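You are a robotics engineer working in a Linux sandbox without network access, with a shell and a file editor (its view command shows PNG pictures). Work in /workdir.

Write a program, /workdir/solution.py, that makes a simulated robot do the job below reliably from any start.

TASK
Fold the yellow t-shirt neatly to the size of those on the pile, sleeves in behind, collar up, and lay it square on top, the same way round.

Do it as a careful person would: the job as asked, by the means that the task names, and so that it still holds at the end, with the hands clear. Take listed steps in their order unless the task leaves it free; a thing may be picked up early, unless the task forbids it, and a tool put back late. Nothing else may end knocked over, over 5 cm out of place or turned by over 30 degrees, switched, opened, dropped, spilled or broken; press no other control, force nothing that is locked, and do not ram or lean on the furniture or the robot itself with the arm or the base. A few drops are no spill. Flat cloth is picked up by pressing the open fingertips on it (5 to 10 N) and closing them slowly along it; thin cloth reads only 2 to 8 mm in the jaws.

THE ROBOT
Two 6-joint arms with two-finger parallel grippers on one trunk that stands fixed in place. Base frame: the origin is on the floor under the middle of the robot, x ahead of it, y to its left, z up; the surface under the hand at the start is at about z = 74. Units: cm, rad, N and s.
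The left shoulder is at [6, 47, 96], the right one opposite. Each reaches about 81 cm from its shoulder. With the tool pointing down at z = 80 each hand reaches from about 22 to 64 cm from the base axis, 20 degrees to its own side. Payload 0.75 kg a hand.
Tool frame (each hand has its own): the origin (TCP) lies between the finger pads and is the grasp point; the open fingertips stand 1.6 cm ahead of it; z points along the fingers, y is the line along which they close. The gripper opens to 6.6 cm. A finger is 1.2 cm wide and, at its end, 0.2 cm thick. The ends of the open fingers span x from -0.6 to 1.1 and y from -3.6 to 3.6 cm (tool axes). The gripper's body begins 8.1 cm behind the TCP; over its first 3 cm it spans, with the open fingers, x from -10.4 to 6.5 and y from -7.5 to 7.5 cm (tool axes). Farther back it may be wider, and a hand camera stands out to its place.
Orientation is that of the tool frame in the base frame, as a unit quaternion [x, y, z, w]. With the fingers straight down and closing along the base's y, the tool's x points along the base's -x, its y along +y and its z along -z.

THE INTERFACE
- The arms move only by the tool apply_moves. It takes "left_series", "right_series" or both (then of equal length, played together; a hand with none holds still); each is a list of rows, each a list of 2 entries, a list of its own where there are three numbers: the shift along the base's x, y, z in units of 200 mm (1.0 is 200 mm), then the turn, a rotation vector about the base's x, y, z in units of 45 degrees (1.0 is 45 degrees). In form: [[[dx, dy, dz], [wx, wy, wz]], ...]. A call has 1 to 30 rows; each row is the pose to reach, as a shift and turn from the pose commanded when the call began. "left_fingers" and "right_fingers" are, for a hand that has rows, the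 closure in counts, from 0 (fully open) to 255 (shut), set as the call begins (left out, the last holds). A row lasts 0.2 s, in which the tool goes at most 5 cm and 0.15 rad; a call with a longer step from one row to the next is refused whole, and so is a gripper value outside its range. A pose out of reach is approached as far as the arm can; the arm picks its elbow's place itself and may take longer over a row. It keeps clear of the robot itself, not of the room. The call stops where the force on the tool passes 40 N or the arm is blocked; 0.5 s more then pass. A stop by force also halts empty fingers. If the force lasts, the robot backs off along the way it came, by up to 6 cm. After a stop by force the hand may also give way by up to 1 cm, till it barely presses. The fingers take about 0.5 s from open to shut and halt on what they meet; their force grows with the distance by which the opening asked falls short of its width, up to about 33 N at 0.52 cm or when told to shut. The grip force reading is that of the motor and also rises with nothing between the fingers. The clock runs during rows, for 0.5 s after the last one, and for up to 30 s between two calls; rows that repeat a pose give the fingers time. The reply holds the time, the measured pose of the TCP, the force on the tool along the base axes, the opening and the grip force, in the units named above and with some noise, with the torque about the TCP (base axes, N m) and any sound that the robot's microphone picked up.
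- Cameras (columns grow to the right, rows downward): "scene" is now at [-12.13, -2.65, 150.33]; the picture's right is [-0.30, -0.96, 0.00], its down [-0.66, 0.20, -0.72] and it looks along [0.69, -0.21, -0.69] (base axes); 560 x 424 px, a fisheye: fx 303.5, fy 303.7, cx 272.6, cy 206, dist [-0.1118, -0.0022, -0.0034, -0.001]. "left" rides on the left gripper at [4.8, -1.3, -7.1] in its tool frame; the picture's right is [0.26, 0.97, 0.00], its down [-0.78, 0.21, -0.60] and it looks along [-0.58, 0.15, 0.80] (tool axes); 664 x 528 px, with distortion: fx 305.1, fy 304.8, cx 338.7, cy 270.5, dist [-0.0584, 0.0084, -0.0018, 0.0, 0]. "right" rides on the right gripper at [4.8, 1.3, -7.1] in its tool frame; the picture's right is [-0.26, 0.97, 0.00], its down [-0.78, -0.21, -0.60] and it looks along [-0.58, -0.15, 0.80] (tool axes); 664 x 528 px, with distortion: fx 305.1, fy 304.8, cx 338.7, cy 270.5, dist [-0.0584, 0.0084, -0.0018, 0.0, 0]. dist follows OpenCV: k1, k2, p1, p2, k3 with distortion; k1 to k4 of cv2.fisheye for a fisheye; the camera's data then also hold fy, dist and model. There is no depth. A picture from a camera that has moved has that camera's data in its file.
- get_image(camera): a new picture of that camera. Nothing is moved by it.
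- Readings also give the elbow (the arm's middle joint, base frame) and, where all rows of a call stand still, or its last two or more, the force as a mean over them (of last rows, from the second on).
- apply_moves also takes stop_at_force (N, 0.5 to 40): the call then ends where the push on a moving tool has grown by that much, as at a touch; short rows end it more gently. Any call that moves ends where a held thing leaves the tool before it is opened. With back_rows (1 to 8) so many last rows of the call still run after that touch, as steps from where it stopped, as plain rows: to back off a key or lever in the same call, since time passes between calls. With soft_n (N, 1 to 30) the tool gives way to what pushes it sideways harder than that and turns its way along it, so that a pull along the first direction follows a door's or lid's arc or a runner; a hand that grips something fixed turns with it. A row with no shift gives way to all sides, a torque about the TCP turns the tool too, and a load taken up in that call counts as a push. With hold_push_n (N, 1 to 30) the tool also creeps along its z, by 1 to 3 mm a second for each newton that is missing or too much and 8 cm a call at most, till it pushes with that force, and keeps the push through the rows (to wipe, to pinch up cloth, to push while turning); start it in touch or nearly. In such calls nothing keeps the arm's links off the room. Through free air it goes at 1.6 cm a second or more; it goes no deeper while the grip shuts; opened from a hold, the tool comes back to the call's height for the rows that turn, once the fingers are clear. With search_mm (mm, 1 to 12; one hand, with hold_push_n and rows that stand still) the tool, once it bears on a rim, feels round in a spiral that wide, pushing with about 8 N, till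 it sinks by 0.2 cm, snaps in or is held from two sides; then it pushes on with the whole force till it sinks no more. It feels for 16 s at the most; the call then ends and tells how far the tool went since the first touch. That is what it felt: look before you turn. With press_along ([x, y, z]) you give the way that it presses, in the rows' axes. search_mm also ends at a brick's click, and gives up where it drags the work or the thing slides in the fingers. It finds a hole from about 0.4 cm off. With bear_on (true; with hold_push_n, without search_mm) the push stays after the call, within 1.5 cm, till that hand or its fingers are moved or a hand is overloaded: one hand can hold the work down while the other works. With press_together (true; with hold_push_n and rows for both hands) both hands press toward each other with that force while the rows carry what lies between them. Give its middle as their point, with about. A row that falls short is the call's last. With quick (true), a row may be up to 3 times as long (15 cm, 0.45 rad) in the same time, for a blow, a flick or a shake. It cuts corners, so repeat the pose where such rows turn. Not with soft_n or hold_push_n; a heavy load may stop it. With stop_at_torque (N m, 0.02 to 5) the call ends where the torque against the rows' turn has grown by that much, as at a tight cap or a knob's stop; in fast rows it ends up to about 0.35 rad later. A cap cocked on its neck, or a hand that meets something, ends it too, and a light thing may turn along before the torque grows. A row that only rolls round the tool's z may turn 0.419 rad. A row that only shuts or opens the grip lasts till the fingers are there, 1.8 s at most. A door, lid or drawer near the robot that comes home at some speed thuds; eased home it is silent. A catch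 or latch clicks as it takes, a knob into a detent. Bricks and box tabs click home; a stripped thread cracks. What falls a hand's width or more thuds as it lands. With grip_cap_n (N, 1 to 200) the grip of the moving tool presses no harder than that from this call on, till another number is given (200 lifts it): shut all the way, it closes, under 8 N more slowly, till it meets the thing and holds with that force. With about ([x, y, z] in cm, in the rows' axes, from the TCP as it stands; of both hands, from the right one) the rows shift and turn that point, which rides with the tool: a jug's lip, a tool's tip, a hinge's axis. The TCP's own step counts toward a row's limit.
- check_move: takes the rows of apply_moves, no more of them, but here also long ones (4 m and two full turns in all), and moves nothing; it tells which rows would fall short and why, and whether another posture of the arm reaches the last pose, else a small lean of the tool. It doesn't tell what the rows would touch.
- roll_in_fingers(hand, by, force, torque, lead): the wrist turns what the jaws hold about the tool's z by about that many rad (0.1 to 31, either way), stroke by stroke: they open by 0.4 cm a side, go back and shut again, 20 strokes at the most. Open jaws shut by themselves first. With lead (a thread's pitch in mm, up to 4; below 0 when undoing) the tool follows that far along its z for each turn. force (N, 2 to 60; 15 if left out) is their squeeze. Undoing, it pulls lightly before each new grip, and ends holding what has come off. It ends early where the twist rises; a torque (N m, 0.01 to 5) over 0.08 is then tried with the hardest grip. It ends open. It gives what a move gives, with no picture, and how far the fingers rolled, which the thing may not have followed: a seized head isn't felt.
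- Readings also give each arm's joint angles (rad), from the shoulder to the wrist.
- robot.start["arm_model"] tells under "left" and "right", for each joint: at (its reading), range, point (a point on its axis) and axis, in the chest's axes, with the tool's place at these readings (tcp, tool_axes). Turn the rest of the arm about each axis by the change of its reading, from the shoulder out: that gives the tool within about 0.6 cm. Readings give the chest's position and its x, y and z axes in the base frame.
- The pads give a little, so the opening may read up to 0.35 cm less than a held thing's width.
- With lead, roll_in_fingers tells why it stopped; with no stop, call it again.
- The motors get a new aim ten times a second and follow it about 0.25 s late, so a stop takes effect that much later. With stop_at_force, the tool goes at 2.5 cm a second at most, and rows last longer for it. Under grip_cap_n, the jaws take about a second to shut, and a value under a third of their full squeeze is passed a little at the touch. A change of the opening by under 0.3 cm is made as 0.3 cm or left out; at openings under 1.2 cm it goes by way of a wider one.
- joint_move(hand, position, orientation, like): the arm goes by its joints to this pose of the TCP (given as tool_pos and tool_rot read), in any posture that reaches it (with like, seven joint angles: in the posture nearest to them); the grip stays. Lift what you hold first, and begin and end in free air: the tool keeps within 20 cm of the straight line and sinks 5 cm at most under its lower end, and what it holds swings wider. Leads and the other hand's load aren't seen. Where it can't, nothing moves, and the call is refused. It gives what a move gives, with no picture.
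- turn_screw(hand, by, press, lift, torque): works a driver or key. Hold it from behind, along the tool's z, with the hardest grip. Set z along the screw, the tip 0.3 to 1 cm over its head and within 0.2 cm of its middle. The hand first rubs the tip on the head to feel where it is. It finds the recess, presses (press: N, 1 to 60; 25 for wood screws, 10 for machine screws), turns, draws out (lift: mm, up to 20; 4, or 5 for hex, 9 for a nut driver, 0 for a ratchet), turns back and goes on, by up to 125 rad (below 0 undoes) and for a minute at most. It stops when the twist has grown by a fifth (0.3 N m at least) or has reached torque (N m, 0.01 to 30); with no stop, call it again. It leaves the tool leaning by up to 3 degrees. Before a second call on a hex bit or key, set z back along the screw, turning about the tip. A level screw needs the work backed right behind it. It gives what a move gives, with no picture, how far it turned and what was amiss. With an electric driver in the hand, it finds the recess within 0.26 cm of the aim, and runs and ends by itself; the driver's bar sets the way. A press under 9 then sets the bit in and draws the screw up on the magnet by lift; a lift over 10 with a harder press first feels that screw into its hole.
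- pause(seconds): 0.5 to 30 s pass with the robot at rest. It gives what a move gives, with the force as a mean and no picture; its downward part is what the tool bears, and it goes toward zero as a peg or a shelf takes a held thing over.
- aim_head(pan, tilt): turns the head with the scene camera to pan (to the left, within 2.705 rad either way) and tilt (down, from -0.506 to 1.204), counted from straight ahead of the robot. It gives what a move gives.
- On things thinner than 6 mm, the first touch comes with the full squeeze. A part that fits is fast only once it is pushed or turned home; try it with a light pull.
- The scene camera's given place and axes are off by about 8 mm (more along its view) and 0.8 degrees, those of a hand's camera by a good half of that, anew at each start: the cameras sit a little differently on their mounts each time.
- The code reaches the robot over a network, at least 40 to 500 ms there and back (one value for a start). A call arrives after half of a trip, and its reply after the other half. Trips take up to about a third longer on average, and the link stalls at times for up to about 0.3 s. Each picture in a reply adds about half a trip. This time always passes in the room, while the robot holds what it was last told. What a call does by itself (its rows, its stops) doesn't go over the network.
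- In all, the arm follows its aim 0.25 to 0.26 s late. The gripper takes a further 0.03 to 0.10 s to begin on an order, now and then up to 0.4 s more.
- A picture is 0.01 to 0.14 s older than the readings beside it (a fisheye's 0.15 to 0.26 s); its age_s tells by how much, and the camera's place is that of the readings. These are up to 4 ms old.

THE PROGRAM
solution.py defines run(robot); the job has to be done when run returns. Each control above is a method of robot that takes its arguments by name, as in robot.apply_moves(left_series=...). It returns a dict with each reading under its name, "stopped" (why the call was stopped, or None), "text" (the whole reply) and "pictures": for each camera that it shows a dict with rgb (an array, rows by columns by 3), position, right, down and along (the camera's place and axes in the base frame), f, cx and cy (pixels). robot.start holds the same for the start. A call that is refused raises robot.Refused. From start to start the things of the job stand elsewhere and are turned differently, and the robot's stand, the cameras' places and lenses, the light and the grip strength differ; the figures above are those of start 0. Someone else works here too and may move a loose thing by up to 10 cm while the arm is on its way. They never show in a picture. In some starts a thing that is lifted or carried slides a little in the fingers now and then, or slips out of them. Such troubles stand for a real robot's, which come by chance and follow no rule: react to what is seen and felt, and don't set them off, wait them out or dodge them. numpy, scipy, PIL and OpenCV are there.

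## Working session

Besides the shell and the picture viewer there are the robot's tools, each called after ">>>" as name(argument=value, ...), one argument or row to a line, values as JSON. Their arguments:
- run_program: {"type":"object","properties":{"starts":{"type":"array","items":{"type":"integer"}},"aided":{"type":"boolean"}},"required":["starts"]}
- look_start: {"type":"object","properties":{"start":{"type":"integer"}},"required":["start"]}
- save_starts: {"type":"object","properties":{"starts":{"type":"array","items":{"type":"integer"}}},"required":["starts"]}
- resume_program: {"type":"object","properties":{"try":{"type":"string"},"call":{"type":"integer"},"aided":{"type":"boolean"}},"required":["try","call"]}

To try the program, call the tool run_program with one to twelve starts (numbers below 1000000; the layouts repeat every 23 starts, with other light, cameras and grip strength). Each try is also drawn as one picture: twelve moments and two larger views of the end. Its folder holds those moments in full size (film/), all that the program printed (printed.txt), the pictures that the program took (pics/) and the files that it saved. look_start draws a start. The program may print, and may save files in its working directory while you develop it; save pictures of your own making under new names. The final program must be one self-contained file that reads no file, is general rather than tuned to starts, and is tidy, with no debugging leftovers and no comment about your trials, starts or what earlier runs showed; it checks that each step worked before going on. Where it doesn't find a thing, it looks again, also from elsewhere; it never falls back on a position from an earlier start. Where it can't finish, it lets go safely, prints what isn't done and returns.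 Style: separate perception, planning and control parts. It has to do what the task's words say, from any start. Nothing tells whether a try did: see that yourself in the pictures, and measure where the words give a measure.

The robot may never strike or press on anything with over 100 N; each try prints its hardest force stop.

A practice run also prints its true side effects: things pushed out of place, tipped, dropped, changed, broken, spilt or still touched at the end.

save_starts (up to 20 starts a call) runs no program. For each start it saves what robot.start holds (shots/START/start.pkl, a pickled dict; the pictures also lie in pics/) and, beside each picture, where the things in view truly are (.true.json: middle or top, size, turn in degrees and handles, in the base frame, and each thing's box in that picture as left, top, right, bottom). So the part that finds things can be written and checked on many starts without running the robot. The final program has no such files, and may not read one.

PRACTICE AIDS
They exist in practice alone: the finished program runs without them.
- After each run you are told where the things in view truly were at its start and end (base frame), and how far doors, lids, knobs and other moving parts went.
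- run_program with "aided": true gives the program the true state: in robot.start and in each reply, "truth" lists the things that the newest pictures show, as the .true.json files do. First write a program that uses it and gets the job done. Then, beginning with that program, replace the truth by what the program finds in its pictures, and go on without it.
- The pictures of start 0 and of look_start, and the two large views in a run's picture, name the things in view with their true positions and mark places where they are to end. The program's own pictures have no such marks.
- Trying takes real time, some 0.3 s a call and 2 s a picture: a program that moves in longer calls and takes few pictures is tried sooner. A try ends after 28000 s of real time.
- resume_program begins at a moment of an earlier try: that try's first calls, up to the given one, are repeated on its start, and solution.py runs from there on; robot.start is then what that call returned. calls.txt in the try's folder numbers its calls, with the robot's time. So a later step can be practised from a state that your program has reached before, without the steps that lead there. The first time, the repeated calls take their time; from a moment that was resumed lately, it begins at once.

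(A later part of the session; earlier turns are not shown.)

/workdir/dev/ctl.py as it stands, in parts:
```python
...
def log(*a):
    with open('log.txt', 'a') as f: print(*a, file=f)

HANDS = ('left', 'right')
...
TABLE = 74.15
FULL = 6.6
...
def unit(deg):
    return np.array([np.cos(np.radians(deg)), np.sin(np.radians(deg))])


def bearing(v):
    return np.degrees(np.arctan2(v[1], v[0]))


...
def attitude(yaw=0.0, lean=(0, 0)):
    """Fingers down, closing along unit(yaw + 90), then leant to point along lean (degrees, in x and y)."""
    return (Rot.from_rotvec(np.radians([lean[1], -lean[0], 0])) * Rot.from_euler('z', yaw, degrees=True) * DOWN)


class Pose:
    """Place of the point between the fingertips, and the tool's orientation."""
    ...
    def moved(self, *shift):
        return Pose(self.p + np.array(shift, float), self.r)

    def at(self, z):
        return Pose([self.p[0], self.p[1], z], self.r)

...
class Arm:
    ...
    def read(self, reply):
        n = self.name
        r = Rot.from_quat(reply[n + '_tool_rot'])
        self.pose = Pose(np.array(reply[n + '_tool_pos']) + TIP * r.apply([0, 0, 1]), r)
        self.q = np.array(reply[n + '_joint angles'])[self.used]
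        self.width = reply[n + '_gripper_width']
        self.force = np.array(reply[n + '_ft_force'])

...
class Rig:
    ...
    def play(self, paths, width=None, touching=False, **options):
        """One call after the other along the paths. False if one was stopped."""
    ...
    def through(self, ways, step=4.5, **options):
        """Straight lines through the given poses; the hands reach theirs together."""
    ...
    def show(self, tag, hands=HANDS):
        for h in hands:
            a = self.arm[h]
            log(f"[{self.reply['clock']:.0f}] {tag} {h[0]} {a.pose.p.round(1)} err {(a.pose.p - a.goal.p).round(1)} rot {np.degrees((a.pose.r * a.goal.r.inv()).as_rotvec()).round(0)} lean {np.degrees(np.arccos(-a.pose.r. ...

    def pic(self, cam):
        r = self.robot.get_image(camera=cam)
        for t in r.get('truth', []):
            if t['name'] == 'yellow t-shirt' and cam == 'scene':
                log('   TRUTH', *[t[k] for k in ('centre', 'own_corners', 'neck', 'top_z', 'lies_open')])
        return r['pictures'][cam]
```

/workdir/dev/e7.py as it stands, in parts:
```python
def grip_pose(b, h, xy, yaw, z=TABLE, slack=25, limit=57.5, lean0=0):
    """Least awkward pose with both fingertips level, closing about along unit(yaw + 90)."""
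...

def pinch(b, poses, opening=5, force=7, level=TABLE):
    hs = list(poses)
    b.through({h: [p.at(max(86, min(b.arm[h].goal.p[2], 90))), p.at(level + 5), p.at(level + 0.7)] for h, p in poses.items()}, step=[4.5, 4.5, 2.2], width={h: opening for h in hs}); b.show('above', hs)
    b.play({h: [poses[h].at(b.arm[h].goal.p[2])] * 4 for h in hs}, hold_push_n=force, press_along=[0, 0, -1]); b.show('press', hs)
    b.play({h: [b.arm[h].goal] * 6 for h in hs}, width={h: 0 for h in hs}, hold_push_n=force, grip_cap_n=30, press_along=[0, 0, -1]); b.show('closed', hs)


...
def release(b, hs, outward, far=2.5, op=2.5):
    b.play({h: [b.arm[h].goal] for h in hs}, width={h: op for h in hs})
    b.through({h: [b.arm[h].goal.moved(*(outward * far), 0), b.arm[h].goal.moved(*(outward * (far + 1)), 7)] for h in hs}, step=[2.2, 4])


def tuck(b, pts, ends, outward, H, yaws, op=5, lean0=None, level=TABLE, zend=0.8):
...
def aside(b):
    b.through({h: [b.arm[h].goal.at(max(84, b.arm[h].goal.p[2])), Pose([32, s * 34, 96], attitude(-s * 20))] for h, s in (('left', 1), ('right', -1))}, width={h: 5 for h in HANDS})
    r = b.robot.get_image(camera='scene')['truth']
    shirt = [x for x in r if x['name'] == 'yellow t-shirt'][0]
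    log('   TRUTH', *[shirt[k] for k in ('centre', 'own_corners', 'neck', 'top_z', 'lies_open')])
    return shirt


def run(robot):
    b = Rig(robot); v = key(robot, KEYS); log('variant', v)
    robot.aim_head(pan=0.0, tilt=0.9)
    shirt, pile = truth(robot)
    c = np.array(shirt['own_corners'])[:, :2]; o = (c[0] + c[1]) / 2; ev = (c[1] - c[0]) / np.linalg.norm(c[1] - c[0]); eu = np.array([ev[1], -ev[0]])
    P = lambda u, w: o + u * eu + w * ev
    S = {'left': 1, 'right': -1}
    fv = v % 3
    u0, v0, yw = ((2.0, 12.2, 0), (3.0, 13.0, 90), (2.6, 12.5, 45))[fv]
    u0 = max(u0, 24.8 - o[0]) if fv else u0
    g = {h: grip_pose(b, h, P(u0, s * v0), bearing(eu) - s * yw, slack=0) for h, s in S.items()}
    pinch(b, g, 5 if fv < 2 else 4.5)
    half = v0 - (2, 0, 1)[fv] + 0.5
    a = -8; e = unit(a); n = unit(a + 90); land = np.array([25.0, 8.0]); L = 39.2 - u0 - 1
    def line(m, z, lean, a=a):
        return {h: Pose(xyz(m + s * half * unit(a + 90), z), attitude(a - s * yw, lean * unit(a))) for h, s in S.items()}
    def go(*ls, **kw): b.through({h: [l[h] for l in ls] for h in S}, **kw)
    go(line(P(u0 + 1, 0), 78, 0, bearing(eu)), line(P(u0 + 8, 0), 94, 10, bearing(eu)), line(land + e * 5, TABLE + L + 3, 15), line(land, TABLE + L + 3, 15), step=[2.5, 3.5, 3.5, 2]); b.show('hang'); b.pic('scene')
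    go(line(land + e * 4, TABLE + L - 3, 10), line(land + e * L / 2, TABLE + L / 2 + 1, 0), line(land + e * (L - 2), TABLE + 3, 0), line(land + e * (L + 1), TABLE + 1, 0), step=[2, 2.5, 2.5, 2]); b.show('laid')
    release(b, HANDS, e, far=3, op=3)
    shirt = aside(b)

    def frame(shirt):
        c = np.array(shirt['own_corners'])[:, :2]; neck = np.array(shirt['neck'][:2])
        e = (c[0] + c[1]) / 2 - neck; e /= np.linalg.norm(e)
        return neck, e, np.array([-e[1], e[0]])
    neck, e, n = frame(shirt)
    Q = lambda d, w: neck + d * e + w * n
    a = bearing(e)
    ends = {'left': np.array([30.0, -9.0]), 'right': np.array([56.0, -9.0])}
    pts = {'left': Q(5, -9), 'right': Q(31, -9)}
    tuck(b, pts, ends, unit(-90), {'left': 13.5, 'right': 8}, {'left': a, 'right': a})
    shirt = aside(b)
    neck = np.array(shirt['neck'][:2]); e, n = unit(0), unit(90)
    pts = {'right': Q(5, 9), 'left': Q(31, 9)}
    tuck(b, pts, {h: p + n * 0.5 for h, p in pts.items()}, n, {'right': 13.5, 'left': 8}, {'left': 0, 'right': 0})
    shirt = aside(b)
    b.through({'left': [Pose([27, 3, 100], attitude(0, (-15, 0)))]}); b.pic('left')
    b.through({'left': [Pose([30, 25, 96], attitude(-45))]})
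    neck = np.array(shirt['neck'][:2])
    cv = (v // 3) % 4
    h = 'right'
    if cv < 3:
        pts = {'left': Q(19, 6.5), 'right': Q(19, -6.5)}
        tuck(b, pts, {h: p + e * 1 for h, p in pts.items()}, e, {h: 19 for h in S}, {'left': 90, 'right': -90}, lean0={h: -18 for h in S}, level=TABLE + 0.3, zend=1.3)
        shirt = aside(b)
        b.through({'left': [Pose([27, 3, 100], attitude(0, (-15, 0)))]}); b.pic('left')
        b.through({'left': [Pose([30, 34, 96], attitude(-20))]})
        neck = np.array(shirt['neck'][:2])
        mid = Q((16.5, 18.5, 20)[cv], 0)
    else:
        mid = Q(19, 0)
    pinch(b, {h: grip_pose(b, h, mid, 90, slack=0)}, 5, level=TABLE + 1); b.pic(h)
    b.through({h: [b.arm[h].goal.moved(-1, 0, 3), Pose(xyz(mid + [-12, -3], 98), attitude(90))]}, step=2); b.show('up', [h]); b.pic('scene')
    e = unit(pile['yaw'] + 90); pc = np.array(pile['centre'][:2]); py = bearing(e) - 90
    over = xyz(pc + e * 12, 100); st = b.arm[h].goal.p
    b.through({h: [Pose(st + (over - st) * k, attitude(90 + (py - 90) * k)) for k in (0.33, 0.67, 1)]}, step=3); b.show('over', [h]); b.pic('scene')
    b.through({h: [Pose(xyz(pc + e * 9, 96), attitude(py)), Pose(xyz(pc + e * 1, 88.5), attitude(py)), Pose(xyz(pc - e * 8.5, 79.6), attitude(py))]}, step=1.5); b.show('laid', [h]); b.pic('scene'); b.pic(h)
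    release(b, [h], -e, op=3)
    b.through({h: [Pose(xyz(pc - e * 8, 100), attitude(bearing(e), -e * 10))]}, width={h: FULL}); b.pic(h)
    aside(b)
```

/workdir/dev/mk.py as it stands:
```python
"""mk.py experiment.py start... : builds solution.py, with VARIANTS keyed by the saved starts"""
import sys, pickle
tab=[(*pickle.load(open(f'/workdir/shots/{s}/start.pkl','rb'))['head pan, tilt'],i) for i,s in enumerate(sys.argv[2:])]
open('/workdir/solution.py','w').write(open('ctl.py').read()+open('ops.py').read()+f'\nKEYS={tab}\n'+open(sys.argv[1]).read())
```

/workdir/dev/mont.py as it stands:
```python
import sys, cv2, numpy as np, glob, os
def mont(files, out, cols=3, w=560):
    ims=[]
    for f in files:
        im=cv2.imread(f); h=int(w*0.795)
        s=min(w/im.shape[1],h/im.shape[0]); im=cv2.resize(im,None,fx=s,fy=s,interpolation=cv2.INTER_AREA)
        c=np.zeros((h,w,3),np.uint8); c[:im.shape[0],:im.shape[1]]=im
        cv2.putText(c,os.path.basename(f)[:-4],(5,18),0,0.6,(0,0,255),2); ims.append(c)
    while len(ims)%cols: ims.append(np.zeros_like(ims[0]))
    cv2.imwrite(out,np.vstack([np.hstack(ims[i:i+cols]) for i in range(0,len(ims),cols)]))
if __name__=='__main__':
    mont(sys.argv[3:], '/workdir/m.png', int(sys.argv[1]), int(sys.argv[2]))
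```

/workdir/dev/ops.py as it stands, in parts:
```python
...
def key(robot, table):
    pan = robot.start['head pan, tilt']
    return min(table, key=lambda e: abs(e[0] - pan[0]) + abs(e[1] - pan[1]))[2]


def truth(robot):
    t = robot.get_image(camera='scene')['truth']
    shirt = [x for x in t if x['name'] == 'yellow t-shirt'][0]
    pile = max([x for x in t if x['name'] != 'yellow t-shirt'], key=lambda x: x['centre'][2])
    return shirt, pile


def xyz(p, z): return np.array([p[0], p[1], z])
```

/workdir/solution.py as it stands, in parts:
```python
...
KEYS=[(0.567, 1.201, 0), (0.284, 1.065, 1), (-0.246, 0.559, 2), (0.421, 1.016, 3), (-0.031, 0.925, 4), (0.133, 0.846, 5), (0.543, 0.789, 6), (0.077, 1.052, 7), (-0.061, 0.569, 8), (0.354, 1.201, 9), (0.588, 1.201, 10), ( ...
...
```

View /workdir/m.png

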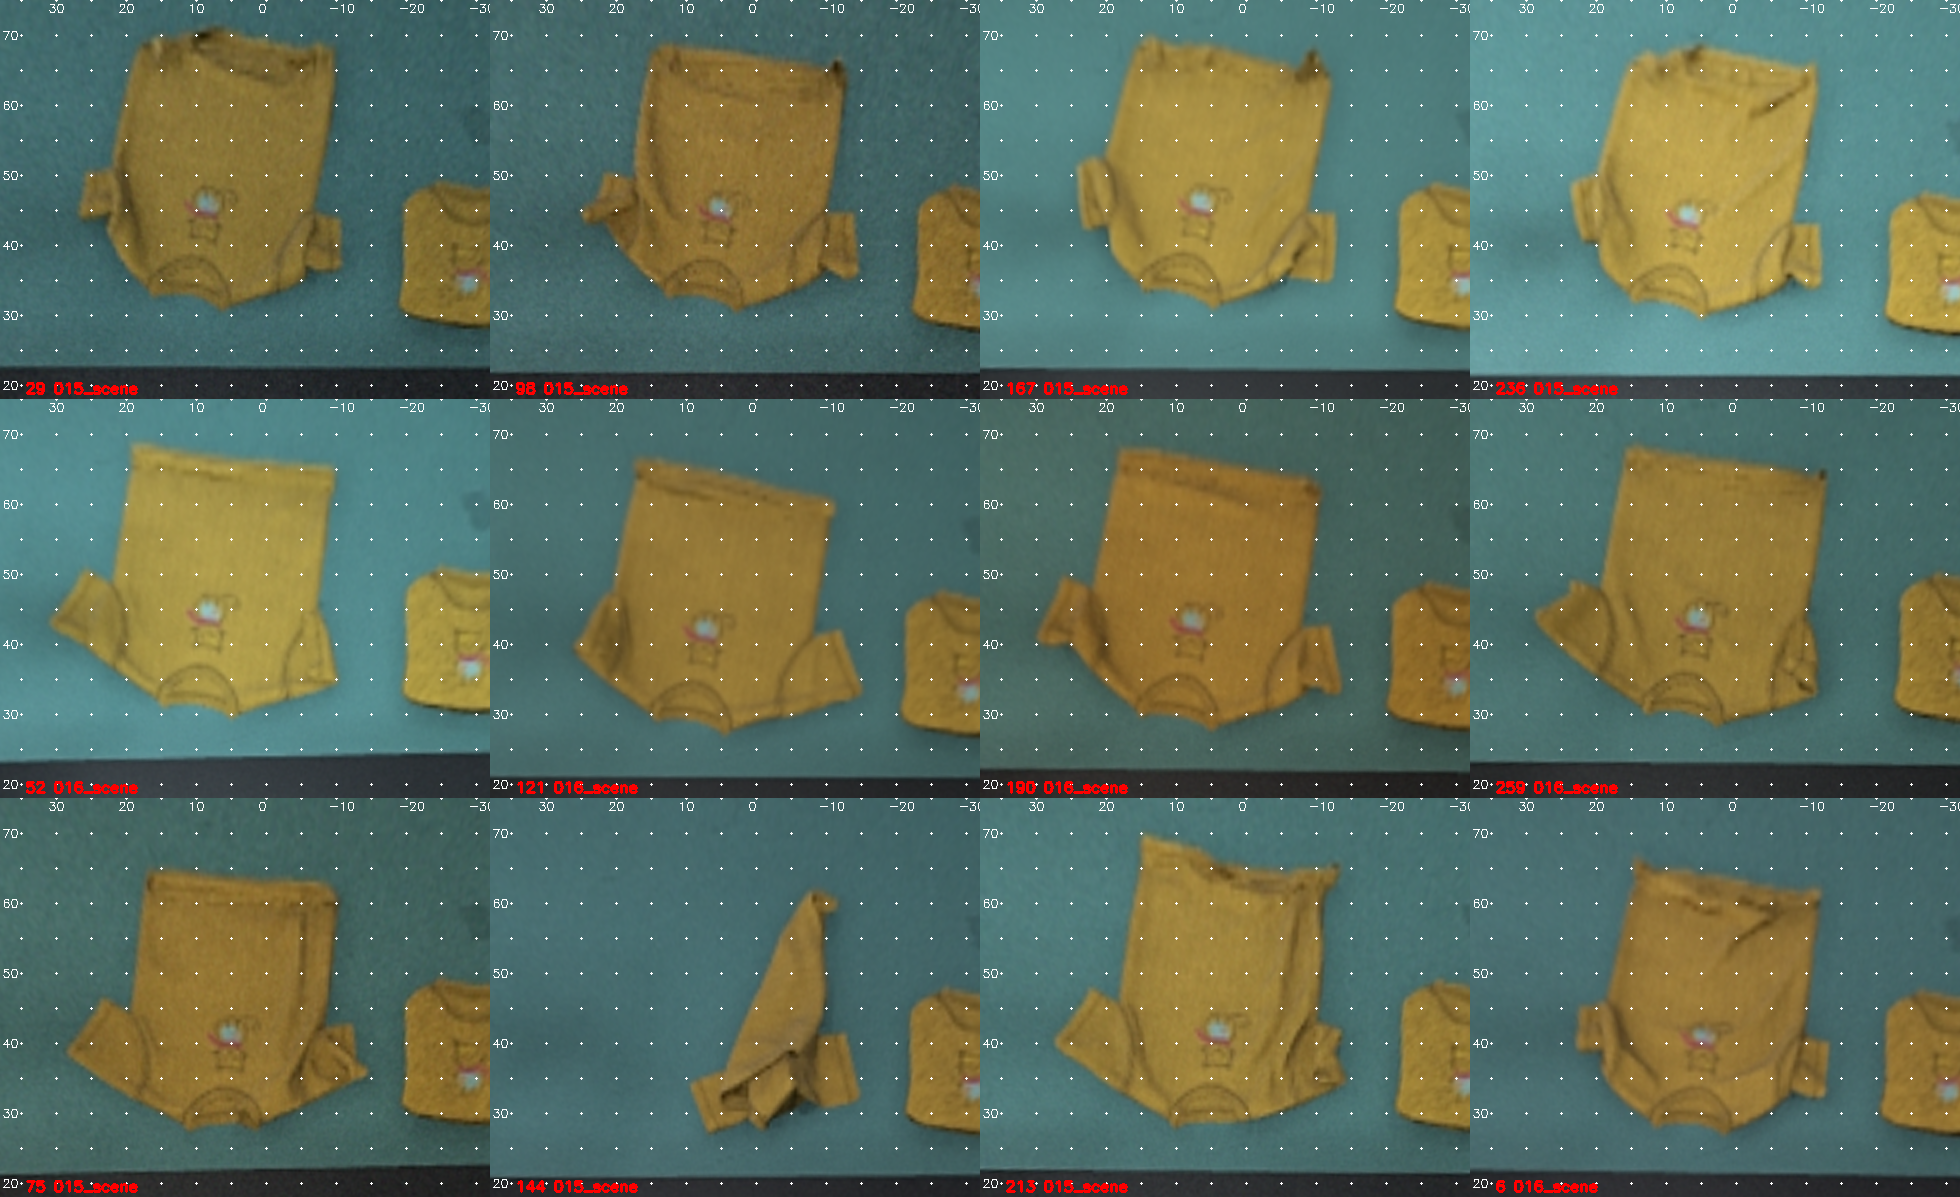

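```bash
cd /workdir; head -14 runs/012_start144/log.txt | cut -c1-170; cat runs/012_start144/calls.txt | head -12 | cut -c1-260; cat runs/012_start144/printed.txt; echo; cat runs/012_start75/log.txt | cut -c1-150 | tail -n +13;  grep -h -e 'closed' -e hang -e laid runs/012_start{52,121,190,259,213,6}/log.txt | awk '{print $1,$2,$3,$NF}' | head -60 | tr '\n' ';'
```

```text
variant 5
[5] above l [27.5 16.8 74.9] err [-0.2  0.3  0. ] rot [ 0.  1. -0.] lean 5 Fz 1.8 w 4.5
[5] above r [27.1 -9.3 74.7] err [-0.6 -0.8 -0.1] rot [-0.  1. -0.] lean 5 Fz 1.5 w 4.5
[7] press l [27.8 16.6 74.3] err [0. 0. 0.] rot [-0. -0. -0.] lean 4 Fz 16.8 w 4.48
[7] press r [27.7 -8.8 74.2] err [0. 0. 0.] rot [ 0.  0. -0.] lean 4 Fz 11.0 w 4.5
[9] closed l [27.7 16.5 74.3] err [0. 0. 0.] rot [-0. -0.  1.] lean 4 Fz 11.2 w 0.08
[9] closed r [27.8 -8.4 74.2] err [0. 0. 0.] rot [ 0. -0.  0.] lean 3 Fz 8.3 w 0.32
[13] hang l [ 26.8  19.6 113. ] err [ 0.1 -0.3  0.3] rot [ 0.  0. -0.] lean 15 Fz 3.4 w 0.02
[13] hang r [ 23.7  -3.5 112.4] err [ 0.4  0.3 -0.4] rot [-2. -0.  0.] lean 16 Fz -0.4 w 0.32
   TRUTH [25.8, -1.8, 89.6] [[20.9, -4.8, 112.8], [24.8, -1.3, 87.7], [30.8, 9.2, 74.1], [20.9, -7.4, 83.6]] [28.5, -2.6, 76.0] 113.5 0.2
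[19] laid l [62.4 15.  74.4] err [-0.5  0.3 -0.8] rot [-0.  1.  0.] lean 17 Fz 15.4 w 0.0
[19] laid r [58.6 -9.6 74.6] err [-1.  -0.6 -0.6] rot [1. 2. 0.] lean 18 Fz 2.3 w 0.32
STOP stopped in row 3 (left hand): the force on the tool passed its limit at 40 N (the readings are from after the stop); the commanded pose is now the measured one
   TRUTH [40.2, -3.2, 75.7] [[58.9, -11.5, 75.9], [38.7, -1.5, 76.2], [35.6, 8.9, 74.1], [32.3, -13.3, 74.3]] [30.8, -3.8, 74.2] 81.1 0.34
1 1.3 s aim_head
2 1.7 s get_image
3 5.0 s apply_moves
4 6.7 s apply_moves
5 8.7 s apply_moves
6 12.9 s apply_moves
7 13.3 s get_image
8 19.3 s apply_moves
9 20.9 s apply_moves
10 22.2 s apply_moves
11 25.5 s apply_moves
12 25.9 s get_image

   TRUTH [45.7, 3.2, 74.5] [[57.6, -11.8, 76.7], [61.7, 14.7, 75.7], [38.1, 26.2, 74.6], [33.1, -14.4, 76.7]] [28.4, 4.6, 74.3] 77.0 0.88
STOP left hand out of reach, approached as far as the arm can: row 10 (row 10: the arm would meet the other arm; short by 0.5 cm and 0.0 rad)
[28] above l [32.2 -3.7 89. ] err [0. 0. 0.] rot [0. 0. 0.] lean 5 Fz -2.0 w 5.03
[28] above r [57.9 -7.8 88.7] err [0. 0. 0.] rot [0. 0. 0.] lean 33 Fz -0.6 w 5.0
[29] press l [32.7 -5.1 88.1] err [0. 0. 0.] rot [-0. -0.  0.] lean 5 Fz 3.1 w 5.03
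[29] press r [58.5 -7.2 88. ] err [0. 0. 0.] rot [ 0. -0. -0.] lean 34 Fz 2.2 w 5.0
[31] closed l [32.6 -5.1 86.7] err [0. 0. 0.] rot [-0.  0.  1.] lean 5 Fz 2.6 w 0.0
[31] closed r [58.5 -7.1 86.6] err [0. 0. 0.] rot [ 0. -0. -0.] lean 34 Fz 2.1 w 0.0
[35] up l [30.1  4.4 88.4] err [ 0.1 -0.1  0.3] rot [ 0.  0. -0.] lean 4 Fz -0.3 w 0.0
[35] up r [55.9 -1.  82.5] err [-0.1  0.  -0.1] rot [-0.  0. -0.] lean 37 Fz -2.4 w 0.0
   TRUTH [45.7, 3.2, 74.5] [[57.7, -11.9, 76.7], [61.7, 14.7, 75.7], [38.1, 26.2, 74.6], [33.1, -14.5, 76.7]] [28.4, 4.6, 74.3] 77.0 0.88
[38] down l [29.5 -8.  74.4] err [-0.5  1.  -0.6] rot [ 1.  0. -0.] lean 6 Fz 1.5 w 0.0
[38] down r [55.7 -9.2 75.2] err [-0.3 -0.2  0.2] rot [-0. -0.  0.] lean 34 Fz 0.3 w 0.0
   TRUTH [46.0, 2.0, 74.5] [[56.8, -14.1, 75.7], [61.9, 13.3, 75.5], [39.1, 25.4, 74.6], [33.1, -15.2, 76.6]] [28.9, 4.1, 74.4] 76.9 0.89
[49] above r [34.  13.  75.3] err [ 0.1 -0.1  0.5] rot [-1. -1.  1.] lean 43 Fz 12.2 w 5.03
[49] above l [59.5 13.4 74.5] err [-0.4  0.3 -0.3] rot [ 0.  0. -0.] lean 22 Fz 9.1 w 4.96
[50] press r [34.1 13.3 75.4] err [0. 0. 0.] rot [ 0. -1.  1.] lean 43 Fz 10.9 w 5.03
[50] press l [59.8 13.1 74.5] err [0. 0. 0.] rot [ 0. -0.  0.] lean 22 Fz 8.6 w 4.96
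[52] closed r [34.  13.1 75.3] err [0. 0. 0.] rot [ 1.  1. -1.] lean 41 Fz 8.6 w 0.34
[52] closed l [59.7 13.  74.4] err [0. 0. 0.] rot [-0.  0. -0.] lean 22 Fz 8.8 w 0.31
[55] up l [59.3  5.5 80.9] err [-0.6 -0.1 -1.8] rot [ 1.  2. -0.] lean 28 Fz -0.5 w 0.31
[55] up r [33.6 -0.2 87.4] err [-0.3 -0.3 -0.7] rot [-1.  1. -0.] lean 41 Fz -3.0 w 0.31
   TRUTH [45.2, -1.2, 77.7] [[56.0, -11.7, 75.7], [62.7, 3.4, 81.8], [38.5, 5.0, 75.0], [33.0, -16.0, 74.5]] [28.5, 0.6, 79.7] 87.7 0.48
[58] down l [60.  14.1 75.2] err [0.1 0.5 0.3] rot [ 0. -0.  0.] lean 22 Fz -2.5 w 0.31
[58] down r [33.8 13.4 75.4] err [-0.1 -0.2  0.4] rot [ 1.  0. -0.] lean 42 Fz 5.6 w 0.31
   TRUTH [45.6, 3.9, 74.6] [[55.6, -10.9, 75.7], [62.9, 14.7, 76.6], [40.0, 7.2, 74.1], [32.1, -14.4, 74.5]] [29.1, 9.6, 74.2] 76.6 0.77
[76] above l [47.6 16.7 74.6] err [-0.5  0.6 -0.5] rot [2. 1. 0.] lean 16 Fz 1.1 w 5.0
[76] above r [47.5  2.7 74. ] err [-0.6 -0.4 -1.2] rot [-2.  1.  0.] lean 30 Fz 5.5 w 5.0
[78] press l [48.1 16.  74.5] err [0. 0. 0.] rot [-0. -0.  0.] lean 18 Fz 11.1 w 4.96
[78] press r [48.   3.3 73.9] err [0. 0. 0.] rot [-0.  0.  0.] lean 32 Fz 4.8 w 5.0
STOP stopped in row 2 (left hand): the force on the tool passed its limit at 40 N (the readings are from after the stop); the commanded pose is now th
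[79] closed l [47.5 15.9 74.5] err [0. 0. 0.] rot [0. 0. 0.] lean 18 Fz -0.2 w 1.56
[79] closed r [48.1  3.3 73.9] err [0. 0. 0.] rot [0. 0. 0.] lean 32 Fz 2.6 w 1.05
[82] up l [30.8 16.  94. ] err [ 0.7 -0.1  0.3] rot [-0. -1.  1.] lean 18 Fz 0.0 w 0.0
[82] up r [30.5  3.4 93.7] err [0.4 0.3 0. ] rot [-1. -1.  0.] lean 31 Fz -1.6 w 0.37
   TRUTH [31.6, 3.2, 82.7] [[32.5, 1.9, 76.1], [30.3, 2.2, 74.9], [39.7, 6.9, 74.1], [36.7, -4.8, 74.1]] [25.3, 7.3, 75.2] 95.5 0.17
[87] down l [48.4 16.2 75. ] err [-0.7  0.1 -0.4] rot [-0.  1.  0.] lean 18 Fz 1.3 w 0.0
[87] down r [48.6  2.7 75.5] err [-0.5 -0.4  0. ] rot [1. 0. 0.] lean 33 Fz 1.0 w 0.37
   TRUTH [40.2, 2.8, 75.9] [[35.6, 0.8, 74.6], [33.5, 2.3, 75.1], [42.2, 7.4, 74.1], [39.8, -6.1, 74.1]] [31.4, 8.8, 76.0] 79.1 0.28
[9] closed l 0.42;[9] closed r 0.44;[13] hang l 0.4;[13] hang r 0.42;[18] laid l 0.4;[18] laid r 0.42;[30] closed l 0.0;[30] closed r 0.0;[9] closed l 0.42;[9] closed r 0.45;[13] hang l 0.39;[13] hang r 0.42;[18] laid l 0.39;[18] laid r 0.45;[30] closed l 0.0;[30] closed r 0.0;[9] closed l 0.34;[9] closed r 0.46;[13] hang l 0.32;[13] hang r 0.44;[19] laid l 0.32;[19] laid r 0.44;[32] closed l 0.0;[32] closed r 0.0;[11] closed l 0.47;[11] closed r 0.47;[15] hang l 0.43;[15] hang r 0.47;[21] laid l 0.47;[21] laid r 0.47;[36] closed l 0.0;[36] closed r 0.0;[7] closed l 0.2;[7] closed r 0.33;[12] hang l 0.2;[12] hang r 0.33;[17] laid l 0.2;[17] laid r 0.33;[29] closed l 0.0;[29] closed r 0.0;[44] closed r 0.4;[44] closed l 0.33;[67] closed l 1.76;[67] closed r 1.98;[10] closed l 0.19;[10] closed r 0.42;[14] hang l 0.19;[14] hang r 0.42;[20] laid l 0.19;[20] laid r 0.42;[35] closed l 0.0;[35] closed r 0.0;[50] closed r 0.0;[50] closed l 0.0;[70] closed r 0.0;[80] laid r 0.0;
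```

```bash
cd /workdir; python dev/mont.py 5 400 $(ls runs/012_start75/pics/*.png | tail -n +5) $(ls runs/012_start213/pics/*.png | tail -n +5) runs/012_start144/pics/008_scene.png runs/012_start52/pics/00[89]_scene.png runs/012_start29/pics/008_scene.png runs/012_start121/pics/00[89]_scene.png
```

```text
(no output)
```

View /workdir/m.png

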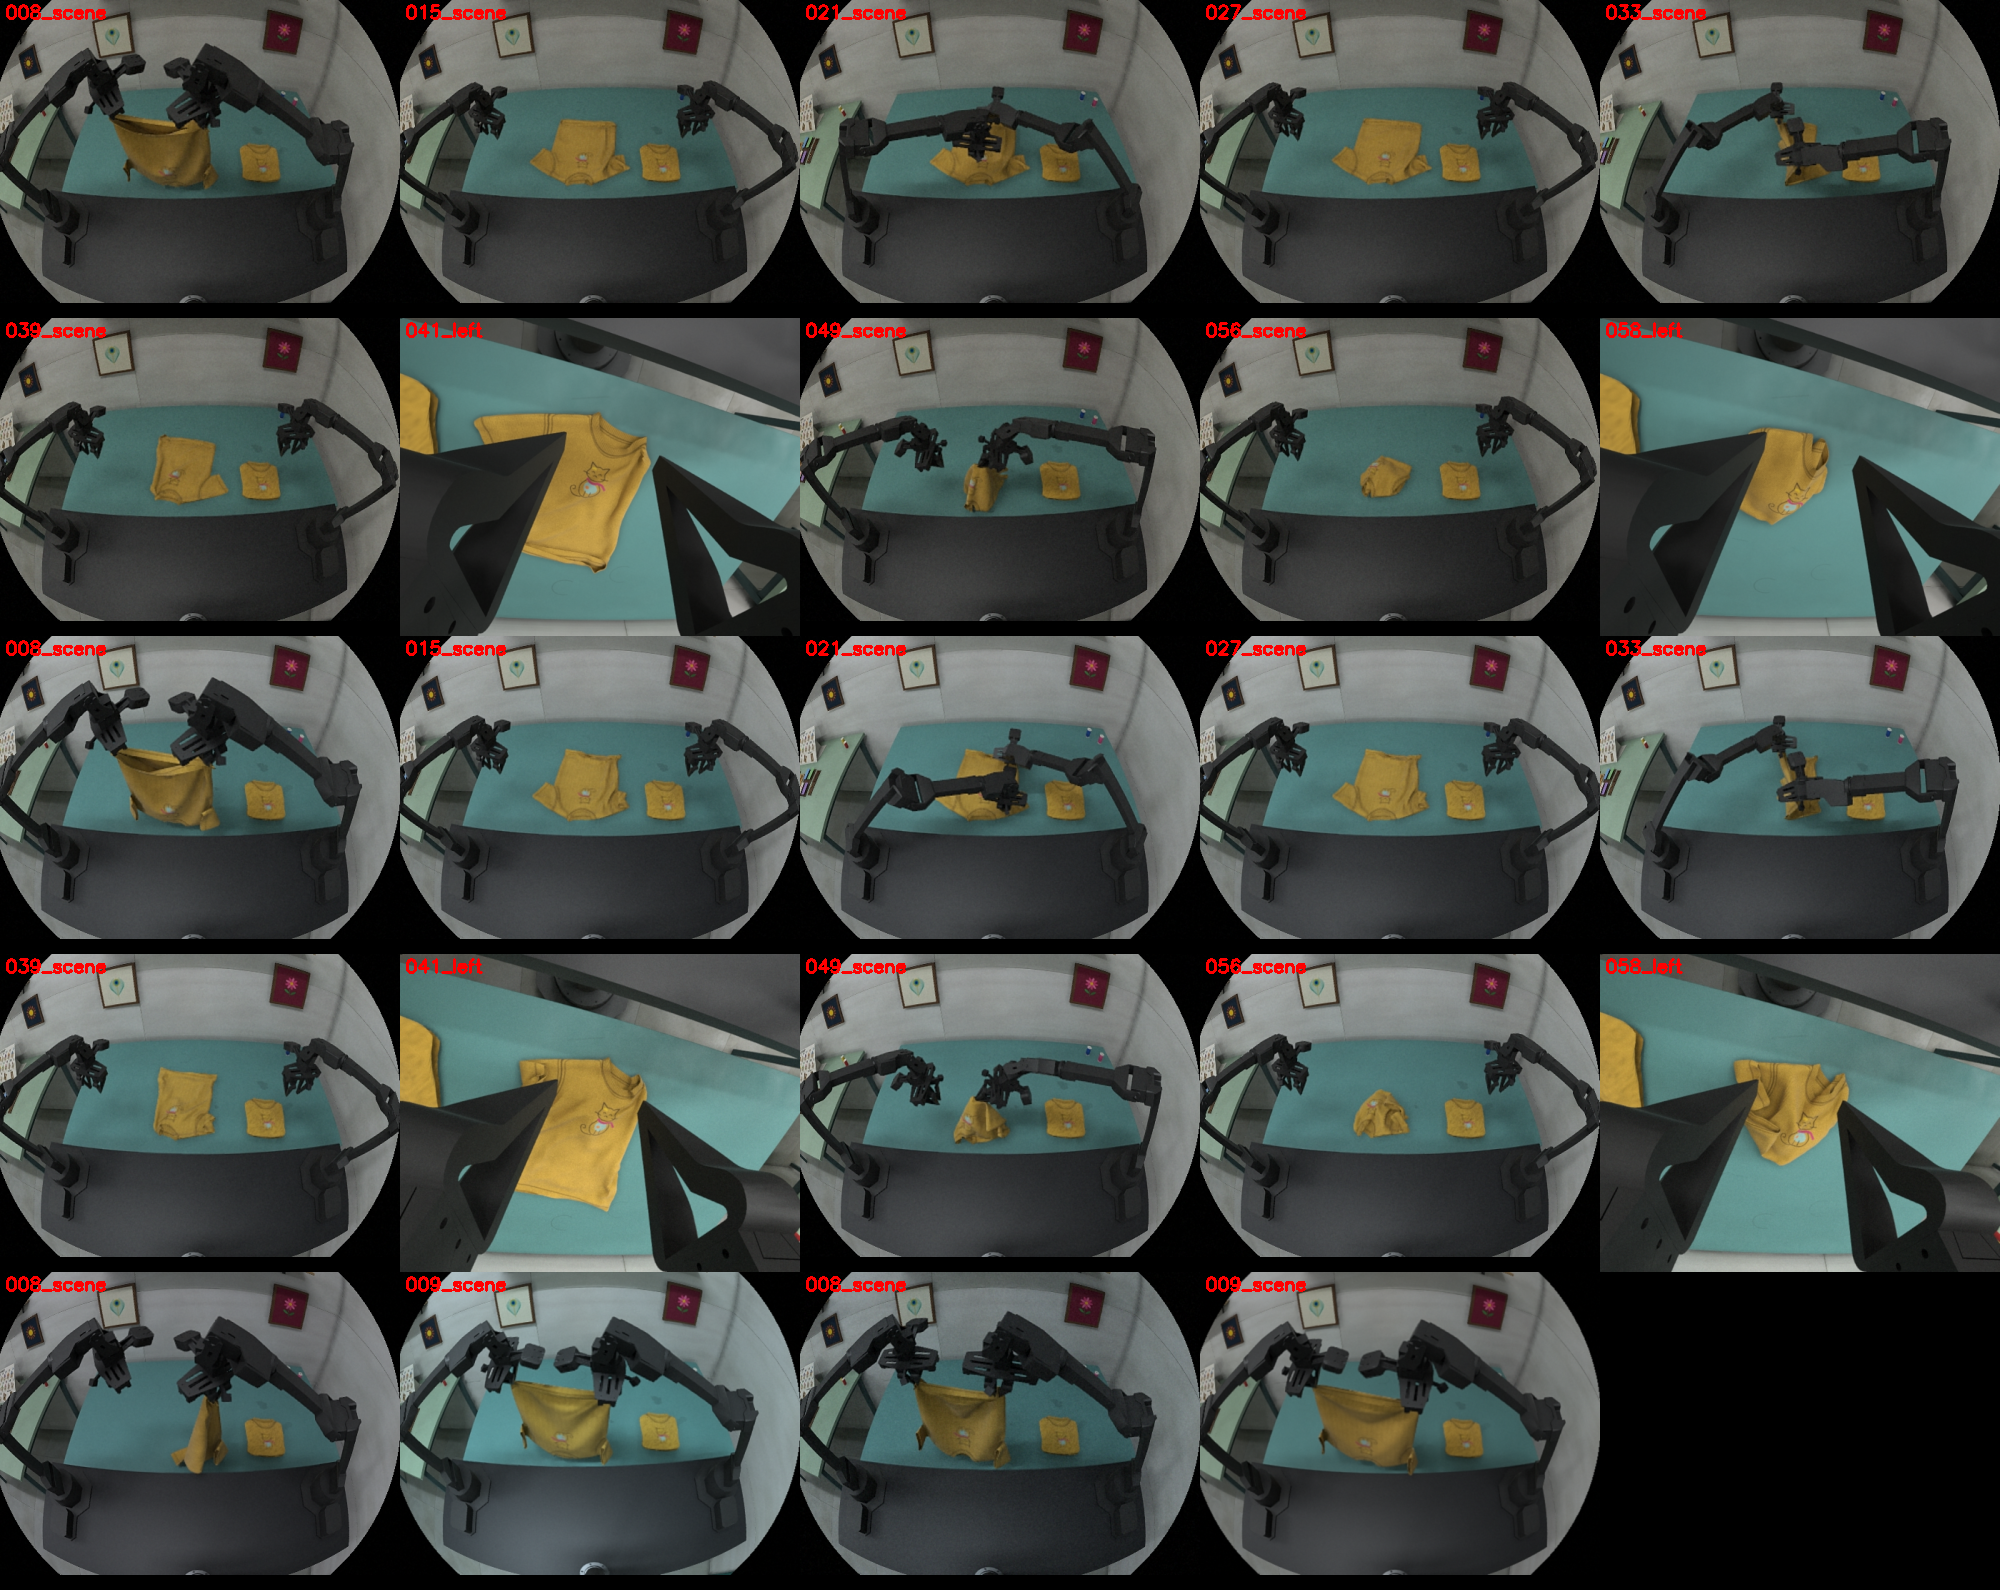

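```bash
cd /workdir/dev; python - <<'E'
s=open('e7.py').read()
head=s[:s.index('def run(robot)')]
head=head.replace('''def pinch(b, poses, opening=5, force=7, level=TABLE):
    hs = list(poses)
    b.through({h: [p.at(max(86, min(b.arm[h].goal.p[2], 90))), p.at(level + 5), p.at(level + 0.7)] for h, p in poses.items()}, step=[4.5, 4.5, 2.2], width={h: opening for h in hs}); b.show('above', hs)
    b.play({h: [poses[h].at(b.arm[h].goal.p[2])] * 4 for h in hs}, hold_push_n=force, press_along=[0, 0, -1]); b.show('press', hs)
    b.play({h: [b.arm[h].goal] * 6 for h in hs}, width={h: 0 for h in hs}, hold_push_n=force, grip_cap_n=30, press_along=[0, 0, -1]); b.show('closed', hs)
''','''def pinch(b, poses, opening=5, force=6, level=TABLE):
    hs = list(poses)
    assert b.through({h: [p.at(84), p.at(level + 4), p.at(level + 0.7)] for h, p in poses.items()}, step=[4.5, 4.5, 2.2], width={h: opening for h in hs}); b.show('above', hs)
    for k in range(3):
        b.play({h: [poses[h].at(b.arm[h].goal.p[2])] * 4 for h in hs}, hold_push_n=force, press_along=[0, 0, -1]); b.show('press', hs)
        ok = b.play({h: [b.arm[h].goal] * 6 for h in hs}, width={h: 0 for h in hs}, hold_push_n=force, grip_cap_n=30, press_along=[0, 0, -1]); b.show('closed', hs)
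        if not ok:
            log(b.reply['text'][:900])
            b.play({h: [b.arm[h].goal] * 5 for h in hs}, width={h: 0 for h in hs}); b.show('closed again', hs)
        hs = [h for h in hs if b.arm[h].width < 0.17]
        if not hs: return
        log('MISS', hs)
        b.play({h: [b.arm[h].goal.moved(0, 0, 1.5)] * 3 for h in hs}, width={h: opening + 0.7 for h in hs}, grip_cap_n=200)
        b.through({h: [poses[h].at(level + 0.5)] for h in hs}, step=1); force += 2
    assert False
''')
body='''
def run(robot):
    try: job(robot)
    except Exception:
        import traceback; log(traceback.format_exc()[-500:])


def job(robot):
    b = Rig(robot); v = key(robot, KEYS); log('variant', v)
    robot.aim_head(pan=0.0, tilt=0.9)
    shirt, pile = truth(robot)
    c = np.array(shirt['own_corners'])[:, :2]; o = (c[0] + c[1]) / 2; ev = (c[1] - c[0]) / np.linalg.norm(c[1] - c[0]); eu = np.array([ev[1], -ev[0]])
    P = lambda u, w: o + u * eu + w * ev
    S = {'left': 1, 'right': -1}
    fv = v % 3
    u0, v0, yw = 3.0, (13.0, 13.6, 12)[fv], 90
    g = {h: grip_pose(b, h, P(u0, s * v0), bearing(eu) - s * yw, slack=0) for h, s in S.items()}
    pinch(b, g, 5)
    half = v0 + (0.3, 0, -0.3)[fv]
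    a = -8; e = unit(a); n = unit(a + 90); land = np.array([24.0, 5.0]); L = 35.5 - u0
    def line(m, z, lean, a=a):
        return {h: Pose(xyz(m + s * half * unit(a + 90), z), attitude(a - s * yw, lean * unit(a))) for h, s in S.items()}
    def go(*ls, **kw): b.through({h: [l[h] for l in ls] for h in S}, **kw)
    go(line(P(u0 + 1, 0), 78, 0, bearing(eu)), line(P(u0 + 6, 0), 94, 10, bearing(eu)), line(land + e * 3, TABLE + L + 4, 15), line(land - e, TABLE + L + 4, 15), step=[2.5, 3.5, 3.5, 2]); b.show('hang')
    go(line(land + e * 2.5, TABLE + L - 2, 10), line(land + e * L / 2, TABLE + L / 2, 0), line(land + e * (L - 2.5), TABLE + 3, 0), line(land + e * L, TABLE + 1.5, 0), step=[2, 2.5, 2.5, 2]); b.show('laid')
    release(b, HANDS, e, far=2.5, op=3)
    shirt = aside(b)

    c = np.array(shirt['own_corners'])[:, :2]; neck = np.array(shirt['neck'][:2])
    e = (c[0] + c[1]) / 2 - neck; e /= np.linalg.norm(e); n = unit(bearing(e) + 90)
    Q = lambda d, w: neck + d * e + w * n
    a = bearing(e)
    ends = {'left': np.array([28.5, -9.0]), 'right': np.array([53.5, -9.0])}
    pts = {'left': Q(4.5, -9), 'right': Q(29.5, -9)}
    tuck(b, pts, ends, unit(-90), {'left': 13.5, 'right': 8}, {'left': a, 'right': a}, lean0={'left': 8})
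    shirt = aside(b)
    neck = np.array(shirt['neck'][:2]); e, n = unit(0), unit(90)
    pts = {'right': Q(4.5, 9), 'left': Q(29.5, 9)}
    tuck(b, pts, {h: p + n * 0.5 for h, p in pts.items()}, n, {'right': 13.5, 'left': 8}, {'left': 0, 'right': 0}, lean0={'right': 8})
    shirt = aside(b)
    neck = np.array(shirt['neck'][:2])
    cv = (v // 3) % 4
    h = 'right'
    if cv < 3:
        w = (6.5, 7.5, 6)[fv]
        pts = {'left': Q(19, w), 'right': Q(19, -w)}
        tuck(b, pts, {h: p + e * 1 for h, p in pts.items()}, e, {h: 19 for h in S}, {'left': 90, 'right': -90}, lean0={h: -20 for h in S}, level=TABLE + 0.3, zend=1.3, op=(5, 5, 4)[fv])
        shirt = aside(b)
        b.through({'left': [Pose([30, 5, 96], attitude(0, (-15, 0)))]}, width={'left': FULL}); b.pic('left')
        b.through({'left': [Pose([30, 34, 96], attitude(-20))]})
        neck = np.array(shirt['neck'][:2])
        mid = Q((16.5, 18.3, 20)[cv], 0)
    else:
        mid = Q(19, 0)
    pinch(b, {h: grip_pose(b, h, mid, 90, slack=10)}, 5, level=TABLE + 1); b.pic(h)
    b.through({h: [b.arm[h].goal.moved(-1, 0, 3), Pose(xyz(mid + [-12, -3], 98), attitude(90))]}, step=2); b.show('up', [h]); b.pic('scene')
    e = unit(pile['yaw'] + 90); pc = np.array(pile['centre'][:2]); py = bearing(e) - 90
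    over = xyz(pc + e * 12, 100); st = b.arm[h].goal.p
    b.through({h: [Pose(st + (over - st) * k, attitude(90 + (py - 90) * k)) for k in (0.33, 0.67, 1)]}, step=3); b.show('over', [h]); b.pic('scene')
    b.through({h: [Pose(xyz(pc + e * 9, 96), attitude(py)), Pose(xyz(pc + e * 1, 88.5), attitude(py)), Pose(xyz(pc - e * 8.5, 79.6), attitude(py))]}, step=1.5); b.show('laid', [h]); b.pic('scene'); b.pic(h)
    release(b, [h], -e, op=3)
    b.through({h: [Pose(xyz(pc - e * 8, 100), attitude(bearing(e), -e * 10))]}, width={h: FULL}); b.pic(h)
    aside(b)
'''
open('e8.py','w').write(head+body)
E
python mk.py e8.py 29 52 75 98 121 144 167 190 213 236 259 6
```

```text
(no output)
```

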